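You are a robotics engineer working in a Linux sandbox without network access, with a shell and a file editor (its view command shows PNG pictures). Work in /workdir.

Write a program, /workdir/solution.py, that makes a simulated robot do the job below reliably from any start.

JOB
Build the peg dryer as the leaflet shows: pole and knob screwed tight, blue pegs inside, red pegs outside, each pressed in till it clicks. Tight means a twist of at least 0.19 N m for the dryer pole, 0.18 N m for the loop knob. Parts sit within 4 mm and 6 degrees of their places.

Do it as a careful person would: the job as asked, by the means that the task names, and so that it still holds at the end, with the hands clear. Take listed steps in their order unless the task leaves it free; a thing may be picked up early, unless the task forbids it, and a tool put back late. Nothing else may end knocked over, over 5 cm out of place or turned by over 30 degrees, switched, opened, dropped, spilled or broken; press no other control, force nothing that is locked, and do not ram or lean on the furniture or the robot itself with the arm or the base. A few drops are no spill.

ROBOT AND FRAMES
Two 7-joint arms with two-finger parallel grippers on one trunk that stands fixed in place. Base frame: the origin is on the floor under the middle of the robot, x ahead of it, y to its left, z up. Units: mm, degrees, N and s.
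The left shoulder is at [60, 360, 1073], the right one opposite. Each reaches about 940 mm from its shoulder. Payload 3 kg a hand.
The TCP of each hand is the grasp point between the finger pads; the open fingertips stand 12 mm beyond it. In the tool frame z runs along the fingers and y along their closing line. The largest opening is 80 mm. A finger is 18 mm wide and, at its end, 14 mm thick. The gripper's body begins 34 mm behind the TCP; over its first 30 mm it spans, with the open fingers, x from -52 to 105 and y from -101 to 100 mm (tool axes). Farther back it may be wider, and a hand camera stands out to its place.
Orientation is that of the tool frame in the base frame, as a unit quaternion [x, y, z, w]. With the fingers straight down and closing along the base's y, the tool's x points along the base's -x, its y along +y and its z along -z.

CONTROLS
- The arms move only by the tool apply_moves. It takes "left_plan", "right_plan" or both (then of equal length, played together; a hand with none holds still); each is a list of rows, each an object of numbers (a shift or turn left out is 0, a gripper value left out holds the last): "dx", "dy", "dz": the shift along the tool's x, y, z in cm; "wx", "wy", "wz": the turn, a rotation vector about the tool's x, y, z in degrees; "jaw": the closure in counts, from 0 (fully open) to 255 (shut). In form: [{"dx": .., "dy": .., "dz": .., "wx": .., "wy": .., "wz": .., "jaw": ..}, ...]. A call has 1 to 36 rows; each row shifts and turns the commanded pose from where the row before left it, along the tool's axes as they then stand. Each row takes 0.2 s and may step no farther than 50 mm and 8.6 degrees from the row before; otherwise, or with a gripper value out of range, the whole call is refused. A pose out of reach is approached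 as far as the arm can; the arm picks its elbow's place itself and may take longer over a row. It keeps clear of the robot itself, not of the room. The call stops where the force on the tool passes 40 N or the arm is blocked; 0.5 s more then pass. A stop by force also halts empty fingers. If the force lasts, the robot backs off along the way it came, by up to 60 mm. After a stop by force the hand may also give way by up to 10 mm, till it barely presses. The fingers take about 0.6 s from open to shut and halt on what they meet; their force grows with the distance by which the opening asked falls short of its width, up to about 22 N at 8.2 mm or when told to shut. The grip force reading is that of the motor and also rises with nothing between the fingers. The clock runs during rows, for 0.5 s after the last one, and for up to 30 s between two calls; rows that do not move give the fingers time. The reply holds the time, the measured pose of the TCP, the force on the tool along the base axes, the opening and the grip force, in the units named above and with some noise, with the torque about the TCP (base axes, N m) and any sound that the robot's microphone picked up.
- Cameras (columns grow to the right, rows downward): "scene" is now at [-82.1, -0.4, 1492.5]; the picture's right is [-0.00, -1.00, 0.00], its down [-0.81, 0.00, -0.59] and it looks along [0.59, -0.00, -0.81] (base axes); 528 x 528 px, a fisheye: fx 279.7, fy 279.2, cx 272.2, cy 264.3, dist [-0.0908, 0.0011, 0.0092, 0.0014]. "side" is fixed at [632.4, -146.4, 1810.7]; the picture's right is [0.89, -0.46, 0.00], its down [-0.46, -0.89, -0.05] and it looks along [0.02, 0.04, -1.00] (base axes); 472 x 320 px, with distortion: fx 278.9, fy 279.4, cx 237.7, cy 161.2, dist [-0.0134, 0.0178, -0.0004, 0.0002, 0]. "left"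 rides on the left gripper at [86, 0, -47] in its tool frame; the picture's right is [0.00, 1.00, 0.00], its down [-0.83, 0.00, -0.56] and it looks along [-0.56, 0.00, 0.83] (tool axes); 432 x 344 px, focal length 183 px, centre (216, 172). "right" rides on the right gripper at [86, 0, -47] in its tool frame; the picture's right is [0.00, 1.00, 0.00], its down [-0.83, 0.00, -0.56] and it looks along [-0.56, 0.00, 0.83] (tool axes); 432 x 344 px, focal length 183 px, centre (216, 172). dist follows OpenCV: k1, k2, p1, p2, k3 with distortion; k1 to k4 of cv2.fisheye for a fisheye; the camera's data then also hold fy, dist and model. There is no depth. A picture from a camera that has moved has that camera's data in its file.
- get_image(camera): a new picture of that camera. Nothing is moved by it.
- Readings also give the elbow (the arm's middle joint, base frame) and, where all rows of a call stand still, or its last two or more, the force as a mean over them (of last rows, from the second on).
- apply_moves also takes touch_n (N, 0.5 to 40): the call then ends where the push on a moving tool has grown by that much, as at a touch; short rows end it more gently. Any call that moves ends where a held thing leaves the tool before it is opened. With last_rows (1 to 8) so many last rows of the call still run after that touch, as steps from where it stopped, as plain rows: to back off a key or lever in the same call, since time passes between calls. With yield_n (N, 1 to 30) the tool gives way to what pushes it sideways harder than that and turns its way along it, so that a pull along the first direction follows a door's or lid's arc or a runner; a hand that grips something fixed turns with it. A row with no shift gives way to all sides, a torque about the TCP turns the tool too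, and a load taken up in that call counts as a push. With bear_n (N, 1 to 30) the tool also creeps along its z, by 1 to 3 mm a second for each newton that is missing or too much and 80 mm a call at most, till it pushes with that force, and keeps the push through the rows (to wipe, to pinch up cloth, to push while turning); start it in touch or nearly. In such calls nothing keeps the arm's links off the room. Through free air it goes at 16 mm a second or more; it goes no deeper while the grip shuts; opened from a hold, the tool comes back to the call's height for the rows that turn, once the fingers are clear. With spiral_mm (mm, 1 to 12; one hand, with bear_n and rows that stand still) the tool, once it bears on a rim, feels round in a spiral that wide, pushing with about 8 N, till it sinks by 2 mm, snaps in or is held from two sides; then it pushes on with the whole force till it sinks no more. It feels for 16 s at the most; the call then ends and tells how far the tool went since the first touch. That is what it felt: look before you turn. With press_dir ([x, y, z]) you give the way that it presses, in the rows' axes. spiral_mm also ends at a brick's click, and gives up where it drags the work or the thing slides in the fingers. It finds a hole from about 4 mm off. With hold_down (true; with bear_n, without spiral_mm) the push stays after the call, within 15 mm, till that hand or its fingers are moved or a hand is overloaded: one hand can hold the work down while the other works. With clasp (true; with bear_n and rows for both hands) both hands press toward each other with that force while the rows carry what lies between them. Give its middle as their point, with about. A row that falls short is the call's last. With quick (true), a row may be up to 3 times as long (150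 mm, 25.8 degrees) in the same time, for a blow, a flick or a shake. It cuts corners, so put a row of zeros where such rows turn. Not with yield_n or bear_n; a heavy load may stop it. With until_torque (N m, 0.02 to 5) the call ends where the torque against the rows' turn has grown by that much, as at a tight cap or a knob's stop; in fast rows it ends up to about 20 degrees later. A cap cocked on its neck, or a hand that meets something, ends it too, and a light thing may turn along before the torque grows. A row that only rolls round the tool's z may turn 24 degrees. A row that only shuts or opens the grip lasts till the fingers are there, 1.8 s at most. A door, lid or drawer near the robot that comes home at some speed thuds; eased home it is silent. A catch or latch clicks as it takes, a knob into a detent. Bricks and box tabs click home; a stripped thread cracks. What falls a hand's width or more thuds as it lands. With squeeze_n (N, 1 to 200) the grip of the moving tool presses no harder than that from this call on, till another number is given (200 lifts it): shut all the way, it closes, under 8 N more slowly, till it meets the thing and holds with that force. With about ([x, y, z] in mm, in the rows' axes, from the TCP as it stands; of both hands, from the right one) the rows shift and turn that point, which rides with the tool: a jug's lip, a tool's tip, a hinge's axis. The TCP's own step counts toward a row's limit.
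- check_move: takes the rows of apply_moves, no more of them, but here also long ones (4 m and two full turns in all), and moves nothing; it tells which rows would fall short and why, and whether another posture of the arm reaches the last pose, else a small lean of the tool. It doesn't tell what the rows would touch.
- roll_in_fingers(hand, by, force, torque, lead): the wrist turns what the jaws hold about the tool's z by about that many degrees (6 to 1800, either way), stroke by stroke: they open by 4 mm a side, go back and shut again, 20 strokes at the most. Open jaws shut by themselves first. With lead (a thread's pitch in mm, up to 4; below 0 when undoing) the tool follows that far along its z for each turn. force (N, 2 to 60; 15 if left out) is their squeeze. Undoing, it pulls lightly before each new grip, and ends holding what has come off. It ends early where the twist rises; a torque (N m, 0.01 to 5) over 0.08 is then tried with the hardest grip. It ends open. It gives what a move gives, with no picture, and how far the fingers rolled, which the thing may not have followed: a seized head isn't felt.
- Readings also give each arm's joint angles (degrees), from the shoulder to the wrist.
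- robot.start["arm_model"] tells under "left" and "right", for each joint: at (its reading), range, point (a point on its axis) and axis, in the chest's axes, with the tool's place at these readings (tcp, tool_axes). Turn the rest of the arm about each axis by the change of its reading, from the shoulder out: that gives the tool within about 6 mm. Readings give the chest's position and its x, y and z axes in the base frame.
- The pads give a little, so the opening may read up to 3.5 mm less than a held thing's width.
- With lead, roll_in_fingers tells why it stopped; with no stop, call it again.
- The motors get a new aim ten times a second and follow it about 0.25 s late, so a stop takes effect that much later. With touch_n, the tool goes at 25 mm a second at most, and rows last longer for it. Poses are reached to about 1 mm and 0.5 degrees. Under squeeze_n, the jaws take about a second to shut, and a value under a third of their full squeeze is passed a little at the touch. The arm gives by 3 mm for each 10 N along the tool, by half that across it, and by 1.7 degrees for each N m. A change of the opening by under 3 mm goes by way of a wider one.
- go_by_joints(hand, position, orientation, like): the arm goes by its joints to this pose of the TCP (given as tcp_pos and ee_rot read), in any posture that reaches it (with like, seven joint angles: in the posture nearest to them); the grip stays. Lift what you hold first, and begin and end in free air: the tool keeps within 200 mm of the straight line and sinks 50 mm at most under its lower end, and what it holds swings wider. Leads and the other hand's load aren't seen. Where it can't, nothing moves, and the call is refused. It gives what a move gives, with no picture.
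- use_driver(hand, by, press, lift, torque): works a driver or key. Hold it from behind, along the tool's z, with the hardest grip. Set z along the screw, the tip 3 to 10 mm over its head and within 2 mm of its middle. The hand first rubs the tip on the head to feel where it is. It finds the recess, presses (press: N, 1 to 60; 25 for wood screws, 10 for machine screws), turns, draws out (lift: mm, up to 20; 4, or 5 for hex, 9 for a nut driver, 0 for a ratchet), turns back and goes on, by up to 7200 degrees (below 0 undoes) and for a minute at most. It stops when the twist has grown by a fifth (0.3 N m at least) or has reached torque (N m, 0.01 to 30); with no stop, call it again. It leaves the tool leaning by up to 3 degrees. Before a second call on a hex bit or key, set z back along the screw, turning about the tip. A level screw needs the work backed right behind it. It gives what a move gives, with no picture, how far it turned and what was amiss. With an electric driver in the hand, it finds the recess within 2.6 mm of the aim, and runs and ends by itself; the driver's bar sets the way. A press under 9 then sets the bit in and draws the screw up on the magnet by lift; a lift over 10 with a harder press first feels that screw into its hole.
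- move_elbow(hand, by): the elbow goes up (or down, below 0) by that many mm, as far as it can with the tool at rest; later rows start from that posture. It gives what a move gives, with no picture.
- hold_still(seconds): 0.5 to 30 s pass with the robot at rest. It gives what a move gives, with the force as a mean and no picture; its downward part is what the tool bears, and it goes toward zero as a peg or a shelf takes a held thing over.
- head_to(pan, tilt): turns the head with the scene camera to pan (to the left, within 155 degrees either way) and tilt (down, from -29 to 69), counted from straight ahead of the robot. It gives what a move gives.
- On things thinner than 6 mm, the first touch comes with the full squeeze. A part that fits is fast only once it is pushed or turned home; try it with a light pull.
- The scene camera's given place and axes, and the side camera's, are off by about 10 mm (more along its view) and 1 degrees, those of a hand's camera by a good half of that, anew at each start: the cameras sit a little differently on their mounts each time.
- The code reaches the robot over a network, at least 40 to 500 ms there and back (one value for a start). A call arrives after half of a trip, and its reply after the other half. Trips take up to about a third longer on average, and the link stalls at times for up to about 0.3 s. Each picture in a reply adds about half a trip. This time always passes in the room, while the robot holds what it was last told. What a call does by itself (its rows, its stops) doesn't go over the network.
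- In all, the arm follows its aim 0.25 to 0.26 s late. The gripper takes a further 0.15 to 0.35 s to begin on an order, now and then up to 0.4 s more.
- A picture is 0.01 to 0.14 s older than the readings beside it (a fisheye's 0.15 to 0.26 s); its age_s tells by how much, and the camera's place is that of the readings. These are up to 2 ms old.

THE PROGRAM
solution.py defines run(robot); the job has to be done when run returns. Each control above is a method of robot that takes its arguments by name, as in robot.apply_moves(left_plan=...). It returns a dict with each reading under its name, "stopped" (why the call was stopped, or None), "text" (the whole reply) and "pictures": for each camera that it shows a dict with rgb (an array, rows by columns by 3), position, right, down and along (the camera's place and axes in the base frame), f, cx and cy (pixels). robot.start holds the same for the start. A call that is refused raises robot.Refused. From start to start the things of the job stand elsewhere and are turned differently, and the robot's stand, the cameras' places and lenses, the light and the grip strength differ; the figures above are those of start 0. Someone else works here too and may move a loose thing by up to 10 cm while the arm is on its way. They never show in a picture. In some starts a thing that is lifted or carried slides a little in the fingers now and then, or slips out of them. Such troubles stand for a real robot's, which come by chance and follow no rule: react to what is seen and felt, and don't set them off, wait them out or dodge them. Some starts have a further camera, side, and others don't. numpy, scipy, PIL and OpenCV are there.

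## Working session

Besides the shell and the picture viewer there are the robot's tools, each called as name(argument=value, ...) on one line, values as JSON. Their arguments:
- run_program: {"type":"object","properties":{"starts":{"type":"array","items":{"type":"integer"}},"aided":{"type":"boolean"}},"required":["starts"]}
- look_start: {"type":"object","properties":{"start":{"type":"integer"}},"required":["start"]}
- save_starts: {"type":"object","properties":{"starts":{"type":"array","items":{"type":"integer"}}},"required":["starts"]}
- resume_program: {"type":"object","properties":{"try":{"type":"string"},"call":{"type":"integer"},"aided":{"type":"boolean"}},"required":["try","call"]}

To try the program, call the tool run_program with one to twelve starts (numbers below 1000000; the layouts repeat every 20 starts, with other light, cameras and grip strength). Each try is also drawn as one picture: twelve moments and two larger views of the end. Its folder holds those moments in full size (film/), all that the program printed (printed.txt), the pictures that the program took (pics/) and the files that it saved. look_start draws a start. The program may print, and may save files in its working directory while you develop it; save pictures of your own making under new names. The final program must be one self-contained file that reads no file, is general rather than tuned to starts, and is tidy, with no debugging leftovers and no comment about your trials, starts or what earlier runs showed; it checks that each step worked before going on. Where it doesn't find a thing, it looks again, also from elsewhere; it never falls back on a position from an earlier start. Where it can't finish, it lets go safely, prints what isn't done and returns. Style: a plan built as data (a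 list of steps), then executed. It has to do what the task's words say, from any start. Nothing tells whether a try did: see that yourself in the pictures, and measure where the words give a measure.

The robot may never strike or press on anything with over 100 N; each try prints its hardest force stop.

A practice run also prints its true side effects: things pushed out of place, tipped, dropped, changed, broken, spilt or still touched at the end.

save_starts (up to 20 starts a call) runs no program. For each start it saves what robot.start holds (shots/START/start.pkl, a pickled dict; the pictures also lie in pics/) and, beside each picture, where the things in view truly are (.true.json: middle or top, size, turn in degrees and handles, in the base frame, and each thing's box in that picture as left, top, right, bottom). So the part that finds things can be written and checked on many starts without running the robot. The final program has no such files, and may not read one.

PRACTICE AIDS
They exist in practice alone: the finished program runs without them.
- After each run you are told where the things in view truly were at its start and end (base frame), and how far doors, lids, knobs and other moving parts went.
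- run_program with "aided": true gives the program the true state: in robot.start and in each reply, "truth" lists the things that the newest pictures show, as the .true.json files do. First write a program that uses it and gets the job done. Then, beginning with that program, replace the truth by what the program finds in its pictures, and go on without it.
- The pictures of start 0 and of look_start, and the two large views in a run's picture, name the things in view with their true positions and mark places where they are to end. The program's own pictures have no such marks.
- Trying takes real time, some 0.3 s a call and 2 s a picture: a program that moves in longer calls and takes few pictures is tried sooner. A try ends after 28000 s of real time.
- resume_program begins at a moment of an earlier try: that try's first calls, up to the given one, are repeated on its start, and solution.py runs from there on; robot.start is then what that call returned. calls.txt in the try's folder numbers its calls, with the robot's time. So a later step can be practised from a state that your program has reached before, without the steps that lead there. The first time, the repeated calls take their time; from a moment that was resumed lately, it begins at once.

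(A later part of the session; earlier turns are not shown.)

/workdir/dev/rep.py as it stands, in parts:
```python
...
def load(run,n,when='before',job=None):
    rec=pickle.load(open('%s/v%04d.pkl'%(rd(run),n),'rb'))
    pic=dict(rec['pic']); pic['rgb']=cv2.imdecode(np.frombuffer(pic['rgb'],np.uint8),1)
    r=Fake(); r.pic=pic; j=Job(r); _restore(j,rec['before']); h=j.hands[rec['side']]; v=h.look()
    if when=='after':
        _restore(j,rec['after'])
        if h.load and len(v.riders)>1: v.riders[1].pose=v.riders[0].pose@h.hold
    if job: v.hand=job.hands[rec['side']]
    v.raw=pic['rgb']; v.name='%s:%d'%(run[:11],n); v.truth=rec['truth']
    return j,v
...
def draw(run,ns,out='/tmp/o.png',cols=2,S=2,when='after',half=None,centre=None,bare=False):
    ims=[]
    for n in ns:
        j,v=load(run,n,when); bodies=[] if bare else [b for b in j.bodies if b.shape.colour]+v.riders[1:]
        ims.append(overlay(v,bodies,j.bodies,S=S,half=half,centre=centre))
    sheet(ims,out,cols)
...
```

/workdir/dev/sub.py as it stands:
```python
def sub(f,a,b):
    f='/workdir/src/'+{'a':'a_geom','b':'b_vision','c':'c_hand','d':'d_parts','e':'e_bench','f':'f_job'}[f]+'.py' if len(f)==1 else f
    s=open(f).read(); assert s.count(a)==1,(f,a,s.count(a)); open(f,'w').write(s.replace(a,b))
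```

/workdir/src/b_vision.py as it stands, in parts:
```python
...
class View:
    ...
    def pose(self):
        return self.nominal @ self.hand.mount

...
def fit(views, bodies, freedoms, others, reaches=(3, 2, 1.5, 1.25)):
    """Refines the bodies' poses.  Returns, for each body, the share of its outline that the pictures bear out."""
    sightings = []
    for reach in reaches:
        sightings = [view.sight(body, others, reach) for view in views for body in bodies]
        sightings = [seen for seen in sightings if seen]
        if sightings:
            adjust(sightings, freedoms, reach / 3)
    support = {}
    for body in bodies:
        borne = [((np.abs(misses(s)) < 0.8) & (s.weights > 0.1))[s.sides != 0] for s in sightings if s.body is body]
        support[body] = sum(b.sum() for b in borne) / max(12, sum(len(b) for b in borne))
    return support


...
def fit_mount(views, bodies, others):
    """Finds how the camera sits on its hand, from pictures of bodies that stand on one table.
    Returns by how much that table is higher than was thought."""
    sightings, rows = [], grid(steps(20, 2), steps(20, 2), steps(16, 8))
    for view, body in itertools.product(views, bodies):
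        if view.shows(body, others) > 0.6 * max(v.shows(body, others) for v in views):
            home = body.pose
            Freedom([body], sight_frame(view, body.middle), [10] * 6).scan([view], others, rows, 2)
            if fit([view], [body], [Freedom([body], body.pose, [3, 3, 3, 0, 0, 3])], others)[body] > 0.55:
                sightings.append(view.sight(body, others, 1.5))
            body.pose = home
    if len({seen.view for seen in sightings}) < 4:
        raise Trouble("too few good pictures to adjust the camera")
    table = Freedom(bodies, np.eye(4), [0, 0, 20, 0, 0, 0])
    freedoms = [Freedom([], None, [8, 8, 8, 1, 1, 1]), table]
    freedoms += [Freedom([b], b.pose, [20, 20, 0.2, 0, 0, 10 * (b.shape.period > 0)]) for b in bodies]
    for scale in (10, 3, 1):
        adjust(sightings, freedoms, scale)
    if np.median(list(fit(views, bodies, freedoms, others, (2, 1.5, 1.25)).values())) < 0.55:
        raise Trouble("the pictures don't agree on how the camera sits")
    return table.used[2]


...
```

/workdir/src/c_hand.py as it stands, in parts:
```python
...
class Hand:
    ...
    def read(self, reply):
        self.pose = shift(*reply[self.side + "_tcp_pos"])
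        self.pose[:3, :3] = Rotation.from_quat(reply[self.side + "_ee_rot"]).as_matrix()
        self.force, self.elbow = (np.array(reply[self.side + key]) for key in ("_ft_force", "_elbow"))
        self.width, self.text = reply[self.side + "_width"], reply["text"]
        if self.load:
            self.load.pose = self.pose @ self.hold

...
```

```bash
cd /workdir; cat dev/drop.py dev/dry.py dev/sub.py dev/off.py; cat dev/x_drop.py
```

```text
"""recoverability of dropped parts: drop.py kind count [seed] [v]"""
exec(open('/workdir/dev/dry.py').read())
word,count=sys.argv[1],int(sys.argv[2]); seed0=int(sys.argv[3]) if len(sys.argv)>3 else 0
steps_=[(i,s) for i,s in enumerate(PLAN) if s.action is Job.install and word in SEATS[s.details['name']].kind]
snap={}
def state(n):
    if n not in snap:
        j=DJob(n); snap[n]={}
        for i,s in enumerate(PLAN):
            if i>steps_[-1][0]: break
            snap[n][i]=(([b.copy() for b in j.loose],{k:b.copy() for k,b in j.built.items()},set(j.fast),j.spot,{k:h.aim for k,h in j.hands.items()},j.hand and j.hand.side))
            assert go(j,[(i,s)])
    return snap[n]
res=[]
for seed in range(seed0,seed0+count):
    rng=np.random.default_rng(seed); n=[3,5,6][seed%3] if count>1 or True else 3
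    VERB=False; i,step=steps_[rng.integers(len(steps_))]; lo,bu,fa,spot,aims,side=state(n)[i]
    j=DJob(n); j.loose=[b.copy() for b in lo]; j.built={k:b.copy() for k,b in bu.items()}; j.fast=set(fa); j.spot=spot; j.hand=j.hands[side]
    for k,h in j.hands.items(): h.aim=h.pose=aims[k]
    seat=SEATS[step.details['name']]; goal=place_of(j.seat_pose(seat))
    part=min((p for p in j.loose if p.kind==seat.kind),key=lambda p:norm(place_of(p.pose)-goal)); j.loose.remove(part)
    rests=KINDS[part.kind].rests
    for _ in range(300):
        ri=rng.integers(len(rests)) if rng.random()<0.5 else min(1,len(rests)-1)
        if part.kind=='arm' and ri in (0,2): continue
        f=rng.random(); xy=part.middle[:2]*(1-f)+goal[:2]*f+rng.normal(size=2)*25
        b=part.copy(shift(*xy,j.table)@turn(z=rng.uniform(0,360))@grounded(part.kind,rests[ri].turned)@turn(z=rng.uniform(0,360)*(SHAPES[part.kind].period==0)))
        ok=False
        for lev in (0,17.3,62.3):
            c=b.copy(shift(z=lev)@b.pose)
            if c.clearance(j.bodies)>0 and (lev==0 or part.copy(shift(z=-3)@c.pose).clearance(j.bodies)<0 and min(o.distance(np.r_[c.middle[:2],j.table+lev-2][None])[0] for o in j.bodies)<0): ok=True; break
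        if ok and xy[0]>585: break
    j.loose.append(c); VERB=len(sys.argv)>4; t=time.time(); desc='seed %d step %d rest %d at %s lev %d r %.0f yaw %.0f'%(seed,i,ri,np.round(c.middle[:2]),lev,norm(c.middle[:2]-spot),np.degrees(np.arctan2(*(c.pose[1::-1,2] if part.kind!='arm' else c.pose[1::-1,0]))))
    rest=[(k,s) for k,s in steps_ if k>=i and SEATS[s.details['name']].kind==part.kind]
    ok=True
    for ks in rest:
        if c in j.loose and ok: ok=go(j,[ks])
    print('OK  ' if ok else 'FAIL',desc,'moves',j.moves,'cpu %.0f'%(time.time()-t),flush=True); res.append(ok)
print(word,sum(res),'of',len(res))
"""kinematic dry run with perfect perception"""
exec(open('/workdir/dev/off.py').read())
import json,copy
_st=pickle.load(open('/workdir/shots/0/start.pkl','rb'))
def layout(n):
    d=pickle.load(open('/workdir/runs/018_start2/s02.pkl','rb'))['state']['loose']
    T=json.load(open('/workdir/shots/%d/pics/000_scene.true.json'%n)); T=T if isinstance(T,list) else T['things']
    f=[t for t in T if t['name']=='weighted foot'][0]
    M=shift(*f['centre'][:2])@turn(z=wrap(f['yaw']+90.3,90))@shift(-742.3,25.1,0)
    return [Body(k,M@p) for k,p,_ in d]
class R:
    start=_st
    class Refused(Exception): pass
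VERB=False
def say(*a):
    if VERB: print('     ',*a)
class DHand(Hand):
    clock=0
    def play(s,rows,poses,**o):
        for r in rows:
            assert norm([r['dx'],r['dy'],r['dz']])<=5 and (norm([r['wx'],r['wy'],r['wz']])<=8.6 or (abs(r['wx'])+abs(r['wy'])<1e-3 and abs(r['wz'])<=24)),r
            if 'jaw' in r: s.width=max(80*(1-r['jaw']/255), s.grasp.width-1 if s.load else 0)
        m=min(s.slack(p) for p in poses)
        if m<-4: print('   !! slack %.0f'%m)
        DHand.clock+=0.2*len(rows)+0.9
        s.aim=s.pose=poses[-1]
        if s.load: s.load.pose=s.pose@s.hold
        return False
    def look(s): DHand.clock+=1; return None
    def raise_elbow(s): pass
    def holds(s,w): return True
    def heard_click(s): return True
class DJob(Job):
    def __init__(s,n):
        Job.__init__(s,R); s.hands={k:DHand(R,k) for k in s.hands}; s.loose=layout(n); s.table=748.6; s.place_fixtures(); s.costs=[]; s.moves=0
    def survey(s,kinds,marks):
        next(s.outlooks()); t=np.mean([p.middle+[0,0,p.shape.height/2] for p in s.loose if p.kind in marks],0)
        v=s.look_round(t,FOR_THE_CAMERA); say('survey views',len(v))
    def locate(s,*a): return 0
    def check_load(s,v): return True
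    def track_dryer(s,*a,**k): pass
    def height_in(s,*a): return 0
    def lower(s,place):
        s.hand.path().to(place.pose@inv(s.hand.hold),pace=3).run(); s.last=place
        if place.settled is not None: s.moves+=1; say('set down',s.hand.side,s.hand.load.kind,np.round(s.hand.load.middle),'tilt %.0f -> %.0f lean %.0f'%(tilt_of(place.pose),tilt_of(place.settled),lean_of(s.hand.aim)))
        else: say('seat: lean %.0f twist %.0f slack %.0f cost %.0f'%(lean_of(s.hand.aim),s.hand.twist(s.hand.aim),s.hand.slack(s.hand.aim),s.clutter().cost([s.hand.aim],opening_for(s.hand.grasp.width))))
    def inspect(s,kind,p):
        v=s.look_round(p,CLOSE_UP); s.loose.append(Body(kind,s.last.settled)); say('close-ups',len(v))
    def start_thread(s,seat):
        a=min(265,s.hand.twist(s.hand.aim)+145); say('first turn %.0f'%a); s.hand.path().swing(s.hand.load.middle,a,7.5,seat.pitch).run()
    def pick(s,part,grasp):
        t=part.pose@grasp.pose; say('pick',s.hand.side,part.kind,np.round(part.middle),'tilt %.0f lean %.0f twist %.0f slack %.0f cost %.0f+%.0f lift %d'%(tilt_of(part.pose),lean_of(t),s.hand.twist(t),s.hand.slack(t),grasp.cost,s.taking(s.clutter(without=part),part,grasp),s.lift_for(part)))
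        Job.pick(s,part,grasp)
    def tighten(s,name,grip):
        t=s.close_in(name,grip); T=s.axis(name)@t; say('tighten twist %.0f slack %.0f gap %.0f'%(s.hand.twist(T),s.hand.slack(T),s.clutter().arm_gap(T)))
        s.hand.path().swing(place_of(T),grip.sweep,2.5).run(); s.fast.add(name); s.let_go(grip.width)
    def take_stock(s,kind): raise AssertionError
def go(j,steps):
    for i,st in steps:
        t=time.time(); c=DHand.clock
        try:
            j.take_over(j.hands[st.hand]); getattr(j,st.action.__name__)(**st.details)
        except Trouble as e: print('   TROUBLE',i,st.title,e); return False
        if VERB: print(i,st.title,'cpu %.1f clock %.0f'%(time.time()-t,DHand.clock-c))
    return True
if __name__=='__main__' and sys.argv[0].endswith('dry.py'):
    VERB=len(sys.argv)==2
    for n in map(int,sys.argv[1:]):
        j=DJob(n); DHand.clock=0; t=time.time(); ok=go(j,enumerate(PLAN)); print('layout',n,ok,'set-downs',j.moves,'clock %.0f cpu %.0f'%(DHand.clock,time.time()-t),flush=True)
def sub(f,a,b):
    f='/workdir/src/'+{'a':'a_geom','b':'b_vision','c':'c_hand','d':'d_parts','e':'e_bench','f':'f_job'}[f]+'.py' if len(f)==1 else f
    s=open(f).read(); assert s.count(a)==1,(f,a,s.count(a)); open(f,'w').write(s.replace(a,b))
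"""offline helpers"""
import sys,pickle,time,glob
src=''.join(open(f).read() for f in sorted(glob.glob('/workdir/src/[a-y]_*.py')))
exec(compile(src,'src','exec'))
np.set_printoptions(precision=2,suppress=True,linewidth=200)
class Dummy:
    def __init__(s): s.mount=np.eye(4)
def oldview(path,hand,side):
    d=pickle.load(open(path,'rb')); st=d['state']
    T=np.eye(4); u,_,vt=np.linalg.svd(np.array([d['right'],d['down'],d['along']]).T); T[:3,:3]=u@vt; T[:3,3]=d['position']
    tool=np.eye(4); tool[:3,:3]=Rotation.from_quat(st[side+'_ee_rot']).as_matrix(); tool[:3,3]=st[side+'_tcp_pos']
    v=View(hand,d,T,[Body('gripper',tool,gripper_shape(st[side+'_width']))]); v.raw=d['rgb']; v.truth=d['truth']; v.name=path.split('/')[-1]; v.tool=tool; v.width=st[side+'_width']
    return v
def overlay(v,bodies,others=(),S=4,half=60,centre=None,reach=1.5):
    ss=[s for s in (v.sight(b,list(others)+list(bodies),reach) for b in bodies) if s]
    raw=getattr(v,'raw',None); raw=v.rgb.astype(np.uint8) if raw is None else raw
    if half is None: im=raw; o=np.zeros(2)
    else:
        uv=np.vstack([v.project(moved(s.body.pose,s.points)) for s in ss]) if ss else np.array([[216,172.]])
        c=np.round((uv.max(0)+uv.min(0))/2 if centre is None else centre)
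        im=cv2.getRectSubPix(raw,(2*half+1,2*half+1),(float(c[0]),float(c[1]))); o=c-half
    im=cv2.resize(im,None,fx=S,fy=S,interpolation=cv2.INTER_CUBIC)
    for s in ss:
        uv=v.project(moved(s.body.pose,s.points)); e=misses(s)
        for q,m,w in zip((uv-o+.5)*S-.5,e,s.weights):
            cv2.circle(im,(int(round(q[0]*16)),int(round(q[1]*16))),int(16*(1.0 if S>2.5 else .6)),(0,255,0) if w>.1 and abs(m)<.5 else (255,255,0) if w>.1 else (255,0,255),-1,cv2.LINE_AA,4)
    im=np.ascontiguousarray(im[::-1,::-1]); cv2.putText(im,getattr(v,'name',''),(5,15),0,.5,(255,255,0),1)
    return im
def sheet(ims,out,cols=3):
    ims=list(ims)
    while len(ims)%cols: ims.append(ims[0]*0)
    cv2.imwrite(out,np.vstack([np.hstack(ims[i:i+cols]) for i in range(0,len(ims),cols)])[...,::-1])
def show(T): return np.r_[place_of(T),rotvec(T)]
def ring_stats(views,body,others=(),reach=1.5):
    """mean radial residual (mm) per ring/flank of a round body"""
    acc={}
    for v in views:
        s=v.sight(body,others,reach)
        if not s: continue
        P=s.points; r=np.hypot(P[:,0],P[:,1]); e=misses(s); W=moved(body.pose,P)
        er=(P*[1,1,0]/r[:,None])@body.pose[:3,:3].T
        dr=((v.project(W+er*.1)-v.project(W))*s.normals).sum(1)*10; dz=((v.project(W+body.pose[:3,2]*.1)-v.project(W))*s.normals).sum(1)*10
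        zs={z for so in body.shape.solids if hasattr(so,'z') for z in so.z}
        for p,rr,a,b,c,w in zip(P,r,dr,dz,e,s.weights):
            acc.setdefault((round(rr,1),round(p[2],1) if round(p[2],3) in zs else -1),[]).append((a,b,c,w))
    for k in sorted(acc):
        A=np.array(acc[k]); w=A[:,3].copy()
        if w.sum()<4: continue
        x=np.zeros(2)
        for _ in range(5):
            ww=w/(1+((A[:,2]+A[:,:2]@x)/.4)**2); x=-np.linalg.solve((A[:,:2].T*ww)@A[:,:2]+np.eye(2)*.05,(A[:,:2].T*ww)@A[:,2])
        print('  r %5.1f z %5.1f n %4d w %.2f  dr %5.2f dz %5.2f  mad %.2f'%(*k,len(A),w.mean(),*x,np.median(np.abs(A[:,2]+A[:,:2]@x)[w>.1])))

def _drops(job, names, fractions):
    for name, fraction in zip(names, fractions):
        try:
            seat = SEATS[name]; grip = GRIPS[seat.kind]; hand = job.hand
            part = job.next_part(seat.kind)
            job.pick(part, job.plan_grasp(part, seat), grip.opening, grip.lift)
            cost, spin = job.best_spin(seat, hand.hold, hand.split(hand.aim)[1])
            goal = shift(z=seat.entry + 28) @ job.seat_pose(seat) @ spin @ inv(hand.hold)
            way = job.clutter(hand.width).route(goal)
            poses = [hand.aim]
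            for g in way: poses += hand.between(poses[-1], g, 40)
            rows = [dict(zip(ROW_KEYS, np.r_[place_of(s) / 10, rotvec(s)].tolist())) for s in [inv(a) @ b for a, b in zip(poses, poses[1:])]]
            k = max(0, int(fraction * len(rows)) - 2); rows[k]['jaw'] = jaw_for(hand.width + 14)
            print('DROP', name, 'row', k, 'of', len(rows), place_of(poses[k + 2]))
            hand.load = None
            hand.play(rows, goal)
            job.hand.robot.hold_still(seconds=3)
            job.overview([(540, 170, 300, 0), (540, 340, 280, 0)])
        except Trouble as t: print('trouble', t)
    job.overview([(620, 90, 330, 25), (620, 400, 260, -25), (600, -20, 330, 0), (680, 250, 280, 0)])
    job.finish()
    job.hand.robot.get_image(camera='scene')
    raise SystemExit
```

```bash
cd /workdir; ls runs/020_start7 | head -30; ls runs/020_start7/film; python - <<'E'
exec(open('dev/sub.py').read())
s=open('dev/rep.py').read()
s=s.replace("if h.load and len(v.riders)>1: v.riders[1].pose=v.riders[0].pose@h.hold","if h.load and v.load: v.load.pose=v.tool@h.hold").replace("+v.riders[1:]","+v.riders[2:]")
open('dev/rep.py','w').write(s)
E
python dev/rep.py 020_start7 22 24 28 32 bare=True
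```

```text
calls.txt
film
film.png
pics
printed.txt
s00.pkl
s01.pkl
s02.pkl
s03.pkl
s04.pkl
s05.pkl
s06.pkl
s07.pkl
s08.pkl
s09.pkl
s10.pkl
s11.pkl
s12.pkl
s13.pkl
s14.pkl
s15.pkl
s16.pkl
s17.pkl
s18.pkl
s19.pkl
s20.pkl
s21.pkl
s22.pkl
s23.pkl
s24.pkl
00_0s.png
01_41s.png
02_85s.png
03_124s.png
04_159s.png
05_213s.png
06_299s.png
07_394s.png
08_499s.png
09_644s.png
10_893s.png
11_1024s.png
```

View /tmp/o.png

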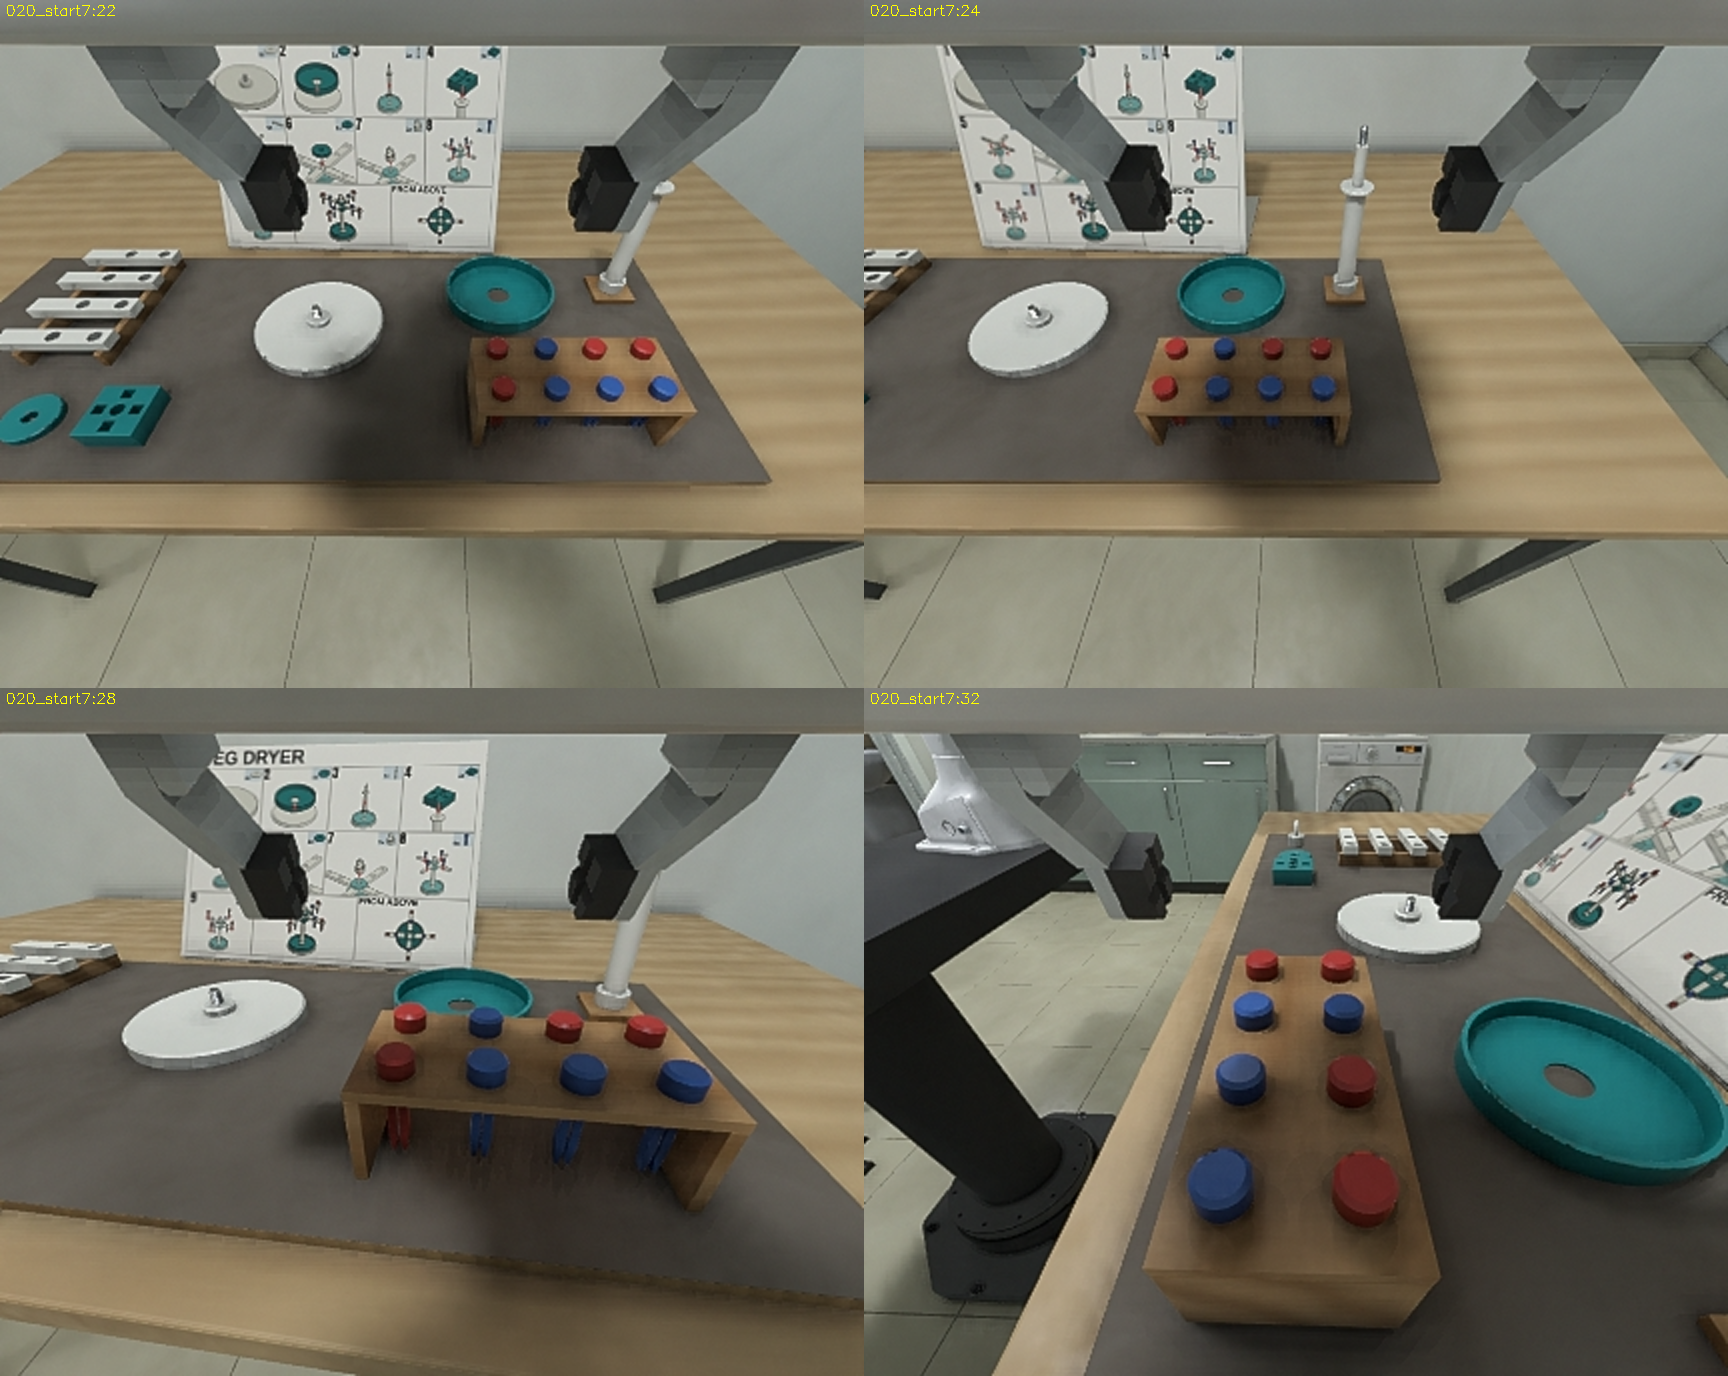

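```bash
cd /workdir; python - <<'E'
exec(open('dev/sub.py').read())
sub('b',"    if len({seen.view for seen in sightings}) < 4:","    sightings = [seen for seen in sightings if seen]\n    if len({seen.view for seen in sightings}) < 4:")
E
(for k in arm hub pole; do timeout 280 python dev/drop.py $k 20; done > /tmp/d1.txt 2>&1 &) ; for k in knob disc dish; do timeout 180 python dev/drop.py $k 15; done > /tmp/d2.txt 2>&1; cat /tmp/d1.txt /tmp/d2.txt | cut -c1-120
```

```text
   TROUBLE 13 put arm 4 in no arm is to be seen where it can be gripped
FAIL seed 0 step 13 rest 1 at [720.  67.] lev 0 r 114 yaw 1 moves 0 cpu 0
   TROUBLE 13 put arm 4 in no arm is to be seen where it can be gripped
FAIL seed 1 step 11 rest 3 at [706. 100.] lev 0 r 138 yaw -166 moves 1 cpu 1
   TROUBLE 13 put arm 4 in no arm is to be seen where it can be gripped
FAIL seed 2 step 13 rest 3 at [752.  51.] lev 0 r 122 yaw 156 moves 0 cpu 0
   TROUBLE 13 put arm 4 in no arm is to be seen where it can be gripped
FAIL seed 3 step 13 rest 1 at [733.  66.] lev 0 r 121 yaw 172 moves 0 cpu 0
OK   seed 4 step 12 rest 1 at [736. 121.] lev 0 r 169 yaw 177 moves 0 cpu 1
OK   seed 5 step 12 rest 1 at [753. 147.] lev 0 r 200 yaw 138 moves 0 cpu 0
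OK   seed 6 step 11 rest 1 at [737. 161.] lev 0 r 206 yaw 163 moves 0 cpu 0
   TROUBLE 13 put arm 4 in no arm is to be seen where it can be gripped
FAIL seed 7 step 13 rest 3 at [777.  67.] lev 0 r 152 yaw -75 moves 0 cpu 0
OK   seed 8 step 12 rest 1 at [763. 114.] lev 0 r 178 yaw 141 moves 0 cpu 0
   !! slack -17
   !! slack -17
OK   seed 9 step 11 rest 5 at [710. 110.] lev 0 r 149 yaw -30 moves 2 cpu 2
   TROUBLE 13 put arm 4 in no arm is to be seen where it can be gripped
FAIL seed 10 step 13 rest 1 at [766. 105.] lev 0 r 172 yaw 122 moves 0 cpu 0
OK   seed 11 step 10 rest 1 at [691. 124.] lev 0 r 157 yaw -7 moves 0 cpu 1
OK   seed 12 step 12 rest 1 at [726. 108.] lev 0 r 153 yaw 80 moves 0 cpu 0
   TROUBLE 13 put arm 4 in no arm is to be seen where it can be gripped
FAIL seed 13 step 13 rest 4 at [712. 139.] lev 0 r 176 yaw -80 moves 0 cpu 0
OK   seed 14 step 10 rest 1 at [675. 187.] lev 0 r 217 yaw 23 moves 0 cpu 1
   TROUBLE 13 put arm 4 in no arm is to be seen where it can be gripped
FAIL seed 15 step 13 rest 4 at [797.  92.] lev 0 r 183 yaw -56 moves 0 cpu 0
   TROUBLE 13 put arm 4 in no arm is to be seen where it can be gripped
FAIL seed 16 step 12 rest 5 at [740.  99.] lev 0 r 151 yaw 139 moves 1 cpu 1
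   TROUBLE 13 put arm 4 in no arm is to be seen where it can be gripped
FAIL seed 17 step 12 rest 5 at [704.  60.] lev 0 r 100 yaw 139 moves 1 cpu 1
OK   seed 18 step 13 rest 1 at [783. 207.] lev 17 r 267 yaw -157 moves 0 cpu 1
OK   seed 19 step 12 rest 1 at [783. 148.] lev 0 r 216 yaw 157 moves 0 cpu 0
arm 10 of 20
   TROUBLE 9 put the hub on there is no clear way
FAIL seed 0 step 9 rest 1 at [651.  89.] lev 0 r 119 yaw -67 moves 0 cpu 2
   TROUBLE 9 put the hub on no hub is to be seen where it can be gripped
FAIL seed 1 step 9 rest 1 at [651.  72.] lev 0 r 102 yaw -89 moves 0 cpu 0
OK   seed 2 step 9 rest 0 at [624. 121.] lev 0 r 155 yaw 0 moves 0 cpu 1
OK   seed 3 step 9 rest 1 at [591. 101.] lev 0 r 148 yaw -114 moves 1 cpu 1
OK   seed 4 step 9 rest 1 at [595. 108.] lev 0 r 153 yaw -35 moves 1 cpu 1
OK   seed 5 step 9 rest 0 at [672. 143.] lev 0 r 173 yaw 0 moves 0 cpu 0
OK   seed 6 step 9 rest 1 at [637. 123.] lev 0 r 155 yaw 3 moves 1 cpu 1
OK   seed 7 step 9 rest 1 at [615. 126.] lev 0 r 162 yaw 133 moves 1 cpu 1
OK   seed 8 step 9 rest 1 at [667. 145.] lev 0 r 175 yaw 93 moves 1 cpu 2
OK   seed 9 step 9 rest 1 at [594. 100.] lev 0 r 146 yaw -102 moves 1 cpu 2
OK   seed 10 step 9 rest 1 at [616. 104.] lev 0 r 141 yaw -175 moves 1 cpu 2
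OK   seed 11 step 9 rest 1 at [646.  92.] lev 0 r 123 yaw 127 moves 1 cpu 2
OK   seed 12 step 9 rest 1 at [650. 139.] lev 0 r 170 yaw 83 moves 1 cpu 2
OK   seed 13 step 9 rest 1 at [617. 144.] lev 0 r 180 yaw 103 moves 1 cpu 2
OK   seed 14 step 9 rest 1 at [681.  98.] lev 0 r 129 yaw -161 moves 1 cpu 2
OK   seed 15 step 9 rest 1 at [601. 100.] lev 0 r 142 yaw -79 moves 1 cpu 2
OK   seed 16 step 9 rest 1 at [669.  87.] lev 0 r 117 yaw -136 moves 1 cpu 2
OK   seed 17 step 9 rest 1 at [621.  85.] lev 0 r 122 yaw 77 moves 1 cpu 2
OK   seed 18 step 9 rest 0 at [607. 135.] lev 0 r 173 yaw 0 moves 0 cpu 1
OK   seed 19 step 9 rest 0 at [622. 103.] lev 0 r 138 yaw 0 moves 0 cpu 1
hub 18 of 20
OK   seed 0 step 5 rest 1 at [ 784. -310.] lev 0 r 306 yaw -67 moves 2 cpu 1
   TROUBLE 5 start the pole on its thread no pole is to be seen where it can be gripped
FAIL seed 1 step 5 rest 1 at [ 776. -245.] lev 0 r 244 yaw -89 moves 0 cpu 0
OK   seed 2 step 5 rest 0 at [ 770. -270.] lev 0 r 264 yaw 0 moves 0 cpu 0
OK   seed 3 step 5 rest 0 at [ 782. -127.] lev 0 r 156 yaw 0 moves 0 cpu 0
   TROUBLE 5 start the pole on its thread no pole is to be seen where it can be gripped
FAIL seed 4 step 5 rest 1 at [ 790. -197.] lev 0 r 212 yaw -141 moves 0 cpu 0
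OK   seed 5 step 5 rest 0 at [ 750. -194.] lev 0 r 187 yaw 0 moves 0 cpu 0
OK   seed 6 step 5 rest 1 at [ 797. -356.] lev 0 r 353 yaw 3 moves 2 cpu 2
   TROUBLE 5 start the pole on its thread no pole is to be seen where it can be gripped
FAIL seed 7 step 5 rest 1 at [ 767. -250.] lev 0 r 244 yaw -75 moves 0 cpu 0
OK   seed 8 step 5 rest 0 at [ 768. -336.] lev 0 r 325 yaw 0 moves 0 cpu 1
   TROUBLE 5 start the pole on its thread no pole is to be seen where it can be gripped
FAIL seed 9 step 5 rest 1 at [ 724. -290.] lev 0 r 268 yaw -102 moves 0 cpu 0
OK   seed 10 step 5 rest 0 at [ 772. -340.] lev 0 r 329 yaw 0 moves 0 cpu 1
OK   seed 11 step 5 rest 1 at [ 716. -183.] lev 0 r 163 yaw -26 moves 2 cpu 2
OK   seed 12 step 5 rest 0 at [ 763. -218.] lev 0 r 214 yaw 0 moves 0 cpu 0
OK   seed 13 step 5 rest 0 at [ 790. -279.] lev 0 r 281 yaw 0 moves 0 cpu 0
OK   seed 14 step 5 rest 1 at [ 822. -281.] lev 0 r 299 yaw -161 moves 2 cpu 2
   TROUBLE 5 start the pole on its thread no pole is to be seen where it can be gripped
FAIL seed 15 step 5 rest 1 at [ 721. -258.] lev 0 r 236 yaw -79 moves 0 cpu 0
   TROUBLE 5 start the pole on its thread no pole is to be seen where it can be gripped
FAIL seed 16 step 5 rest 1 at [ 789. -218.] lev 0 r 228 yaw -136 moves 0 cpu 0
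OK   seed 17 step 5 rest 1 at [ 790. -368.] lev 0 r 362 yaw 77 moves 2 cpu 1
OK   seed 18 step 5 rest 0 at [ 739. -258.] lev 0 r 241 yaw 0 moves 0 cpu 0
   TROUBLE 15 start the knob on its thread no knob is to be seen where it can be gripped
FAIL seed 0 step 15 rest 1 at [655. 224.] lev 0 r 254 yaw -67 moves 0 cpu 0
   TROUBLE 15 start the knob on its thread no knob is to be seen where it can be gripped
FAIL seed 1 step 15 rest 1 at [649. 181.] lev 0 r 212 yaw -89 moves 0 cpu 0
OK   seed 2 step 15 rest 0 at [593.  82.] lev 0 r 130 yaw 0 moves 1 cpu 2
   TROUBLE 15 start the knob on its thread no knob is to be seen where it can be gripped
FAIL seed 3 step 15 rest 1 at [736.  67.] lev 0 r 123 yaw -174 moves 0 cpu 0
   TROUBLE 15 start the knob on its thread no knob is to be seen where it can be gripped
FAIL seed 4 step 15 rest 1 at [685. 155.] lev 0 r 187 yaw -141 moves 0 cpu 0
OK   seed 5 step 15 rest 0 at [672. 319.] lev 0 r 349 yaw 0 moves 0 cpu 1
   TROUBLE 15 start the knob on its thread there is no clear way
FAIL seed 6 step 15 rest 1 at [642. 285.] lev 0 r 316 yaw 3 moves 1 cpu 2
   TROUBLE 15 start the knob on its thread no knob is to be seen where it can be gripped
FAIL seed 7 step 15 rest 4 at [661. 107.] lev 0 r 137 yaw -75 moves 0 cpu 0
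OK   seed 8 step 15 rest 1 at [630. 157.] lev 0 r 189 yaw 141 moves 1 cpu 3
OK   seed 9 step 15 rest 1 at [598. 232.] lev 0 r 269 yaw -102 moves 1 cpu 2
OK   seed 10 step 15 rest 1 at [614. 250.] lev 0 r 284 yaw -175 moves 1 cpu 2
   TROUBLE 15 start the knob on its thread no knob is to be seen where it can be gripped
FAIL seed 11 step 15 rest 3 at [635. 106.] lev 0 r 138 yaw -26 moves 0 cpu 0
   TROUBLE 15 start the knob on its thread no knob is to be seen where it can be gripped
FAIL seed 12 step 15 rest 4 at [655. 289.] lev 0 r 319 yaw 83 moves 0 cpu 0
OK   seed 13 step 15 rest 1 at [613. 329.] lev 0 r 362 yaw 103 moves 1 cpu 2
   TROUBLE 15 start the knob on its thread there is no clear way
FAIL seed 14 step 15 rest 1 at [601. 127.] lev 0 r 167 yaw -129 moves 0 cpu 3
knob 6 of 15
OK   seed 0 step 14 rest 0 at [653. 158.] lev 0 r 188 yaw 0 moves 0 cpu 0
OK   seed 1 step 14 rest 0 at [650. 128.] lev 0 r 159 yaw 0 moves 0 cpu 1
   TROUBLE 14 lay the disc on there is no clear way
FAIL seed 2 step 14 rest 0 at [628.  98.] lev 0 r 132 yaw 0 moves 0 cpu 3
OK   seed 3 step 14 rest 0 at [646. 150.] lev 0 r 180 yaw 0 moves 0 cpu 1
OK   seed 4 step 14 rest 0 at [686. 111.] lev 0 r 144 yaw 0 moves 0 cpu 1
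OK   seed 5 step 14 rest 0 at [649. 268.] lev 0 r 299 yaw 0 moves 0 cpu 1
OK   seed 6 step 14 rest 0 at [639. 207.] lev 0 r 238 yaw 0 moves 0 cpu 1
OK   seed 7 step 14 rest 0 at [641. 129.] lev 0 r 160 yaw 0 moves 0 cpu 1
OK   seed 8 step 14 rest 0 at [665. 174.] lev 0 r 204 yaw 0 moves 0 cpu 1
OK   seed 9 step 14 rest 0 at [596. 168.] lev 0 r 208 yaw 0 moves 0 cpu 1
OK   seed 10 step 14 rest 0 at [615. 179.] lev 0 r 214 yaw 0 moves 0 cpu 1
   TROUBLE 14 lay the disc on there is no clear way
FAIL seed 11 step 14 rest 0 at [675.  92.] lev 0 r 123 yaw 0 moves 0 cpu 2
OK   seed 12 step 14 rest 0 at [629. 220.] lev 0 r 252 yaw 0 moves 0 cpu 1
OK   seed 13 step 14 rest 0 at [615. 239.] lev 0 r 273 yaw 0 moves 0 cpu 1
OK   seed 14 step 14 rest 0 at [601.  69.] lev 0 r 116 yaw 0 moves 0 cpu 2
disc 13 of 15
OK   seed 0 step 4 rest 0 at [ 780. -200.] lev 0 r 208 yaw 0 moves 0 cpu 0
OK   seed 1 step 4 rest 0 at [ 768. -156.] lev 0 r 166 yaw 0 moves 0 cpu 0
OK   seed 2 step 4 rest 0 at [ 762. -242.] lev 0 r 235 yaw 0 moves 0 cpu 0
OK   seed 3 step 4 rest 0 at [ 779. -225.] lev 0 r 229 yaw 0 moves 0 cpu 0
OK   seed 4 step 4 rest 0 at [ 784. -124.] lev 0 r 155 yaw 0 moves 0 cpu 0
OK   seed 5 step 4 rest 0 at [ 832. -194.] lev 0 r 238 yaw 0 moves 0 cpu 0
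OK   seed 6 step 4 rest 0 at [ 792. -224.] lev 0 r 235 yaw 0 moves 0 cpu 0
OK   seed 7 step 4 rest 0 at [ 790. -224.] lev 0 r 234 yaw 0 moves 0 cpu 0
OK   seed 8 step 4 rest 0 at [ 785. -130.] lev 0 r 160 yaw 0 moves 0 cpu 0
OK   seed 9 step 4 rest 0 at [ 767. -254.] lev 0 r 248 yaw 0 moves 0 cpu 1
OK   seed 10 step 4 rest 0 at [ 773. -202.] lev 0 r 206 yaw 0 moves 0 cpu 1
OK   seed 11 step 4 rest 0 at [ 771. -150.] lev 0 r 164 yaw 0 moves 0 cpu 0
OK   seed 12 step 4 rest 0 at [ 784. -215.] lev 0 r 222 yaw 0 moves 0 cpu 0
OK   seed 13 step 4 rest 0 at [ 814. -241.] lev 0 r 261 yaw 0 moves 0 cpu 0
OK   seed 14 step 4 rest 0 at [ 815. -175.] lev 0 r 213 yaw 0 moves 0 cpu 0
dish 15 of 15
```

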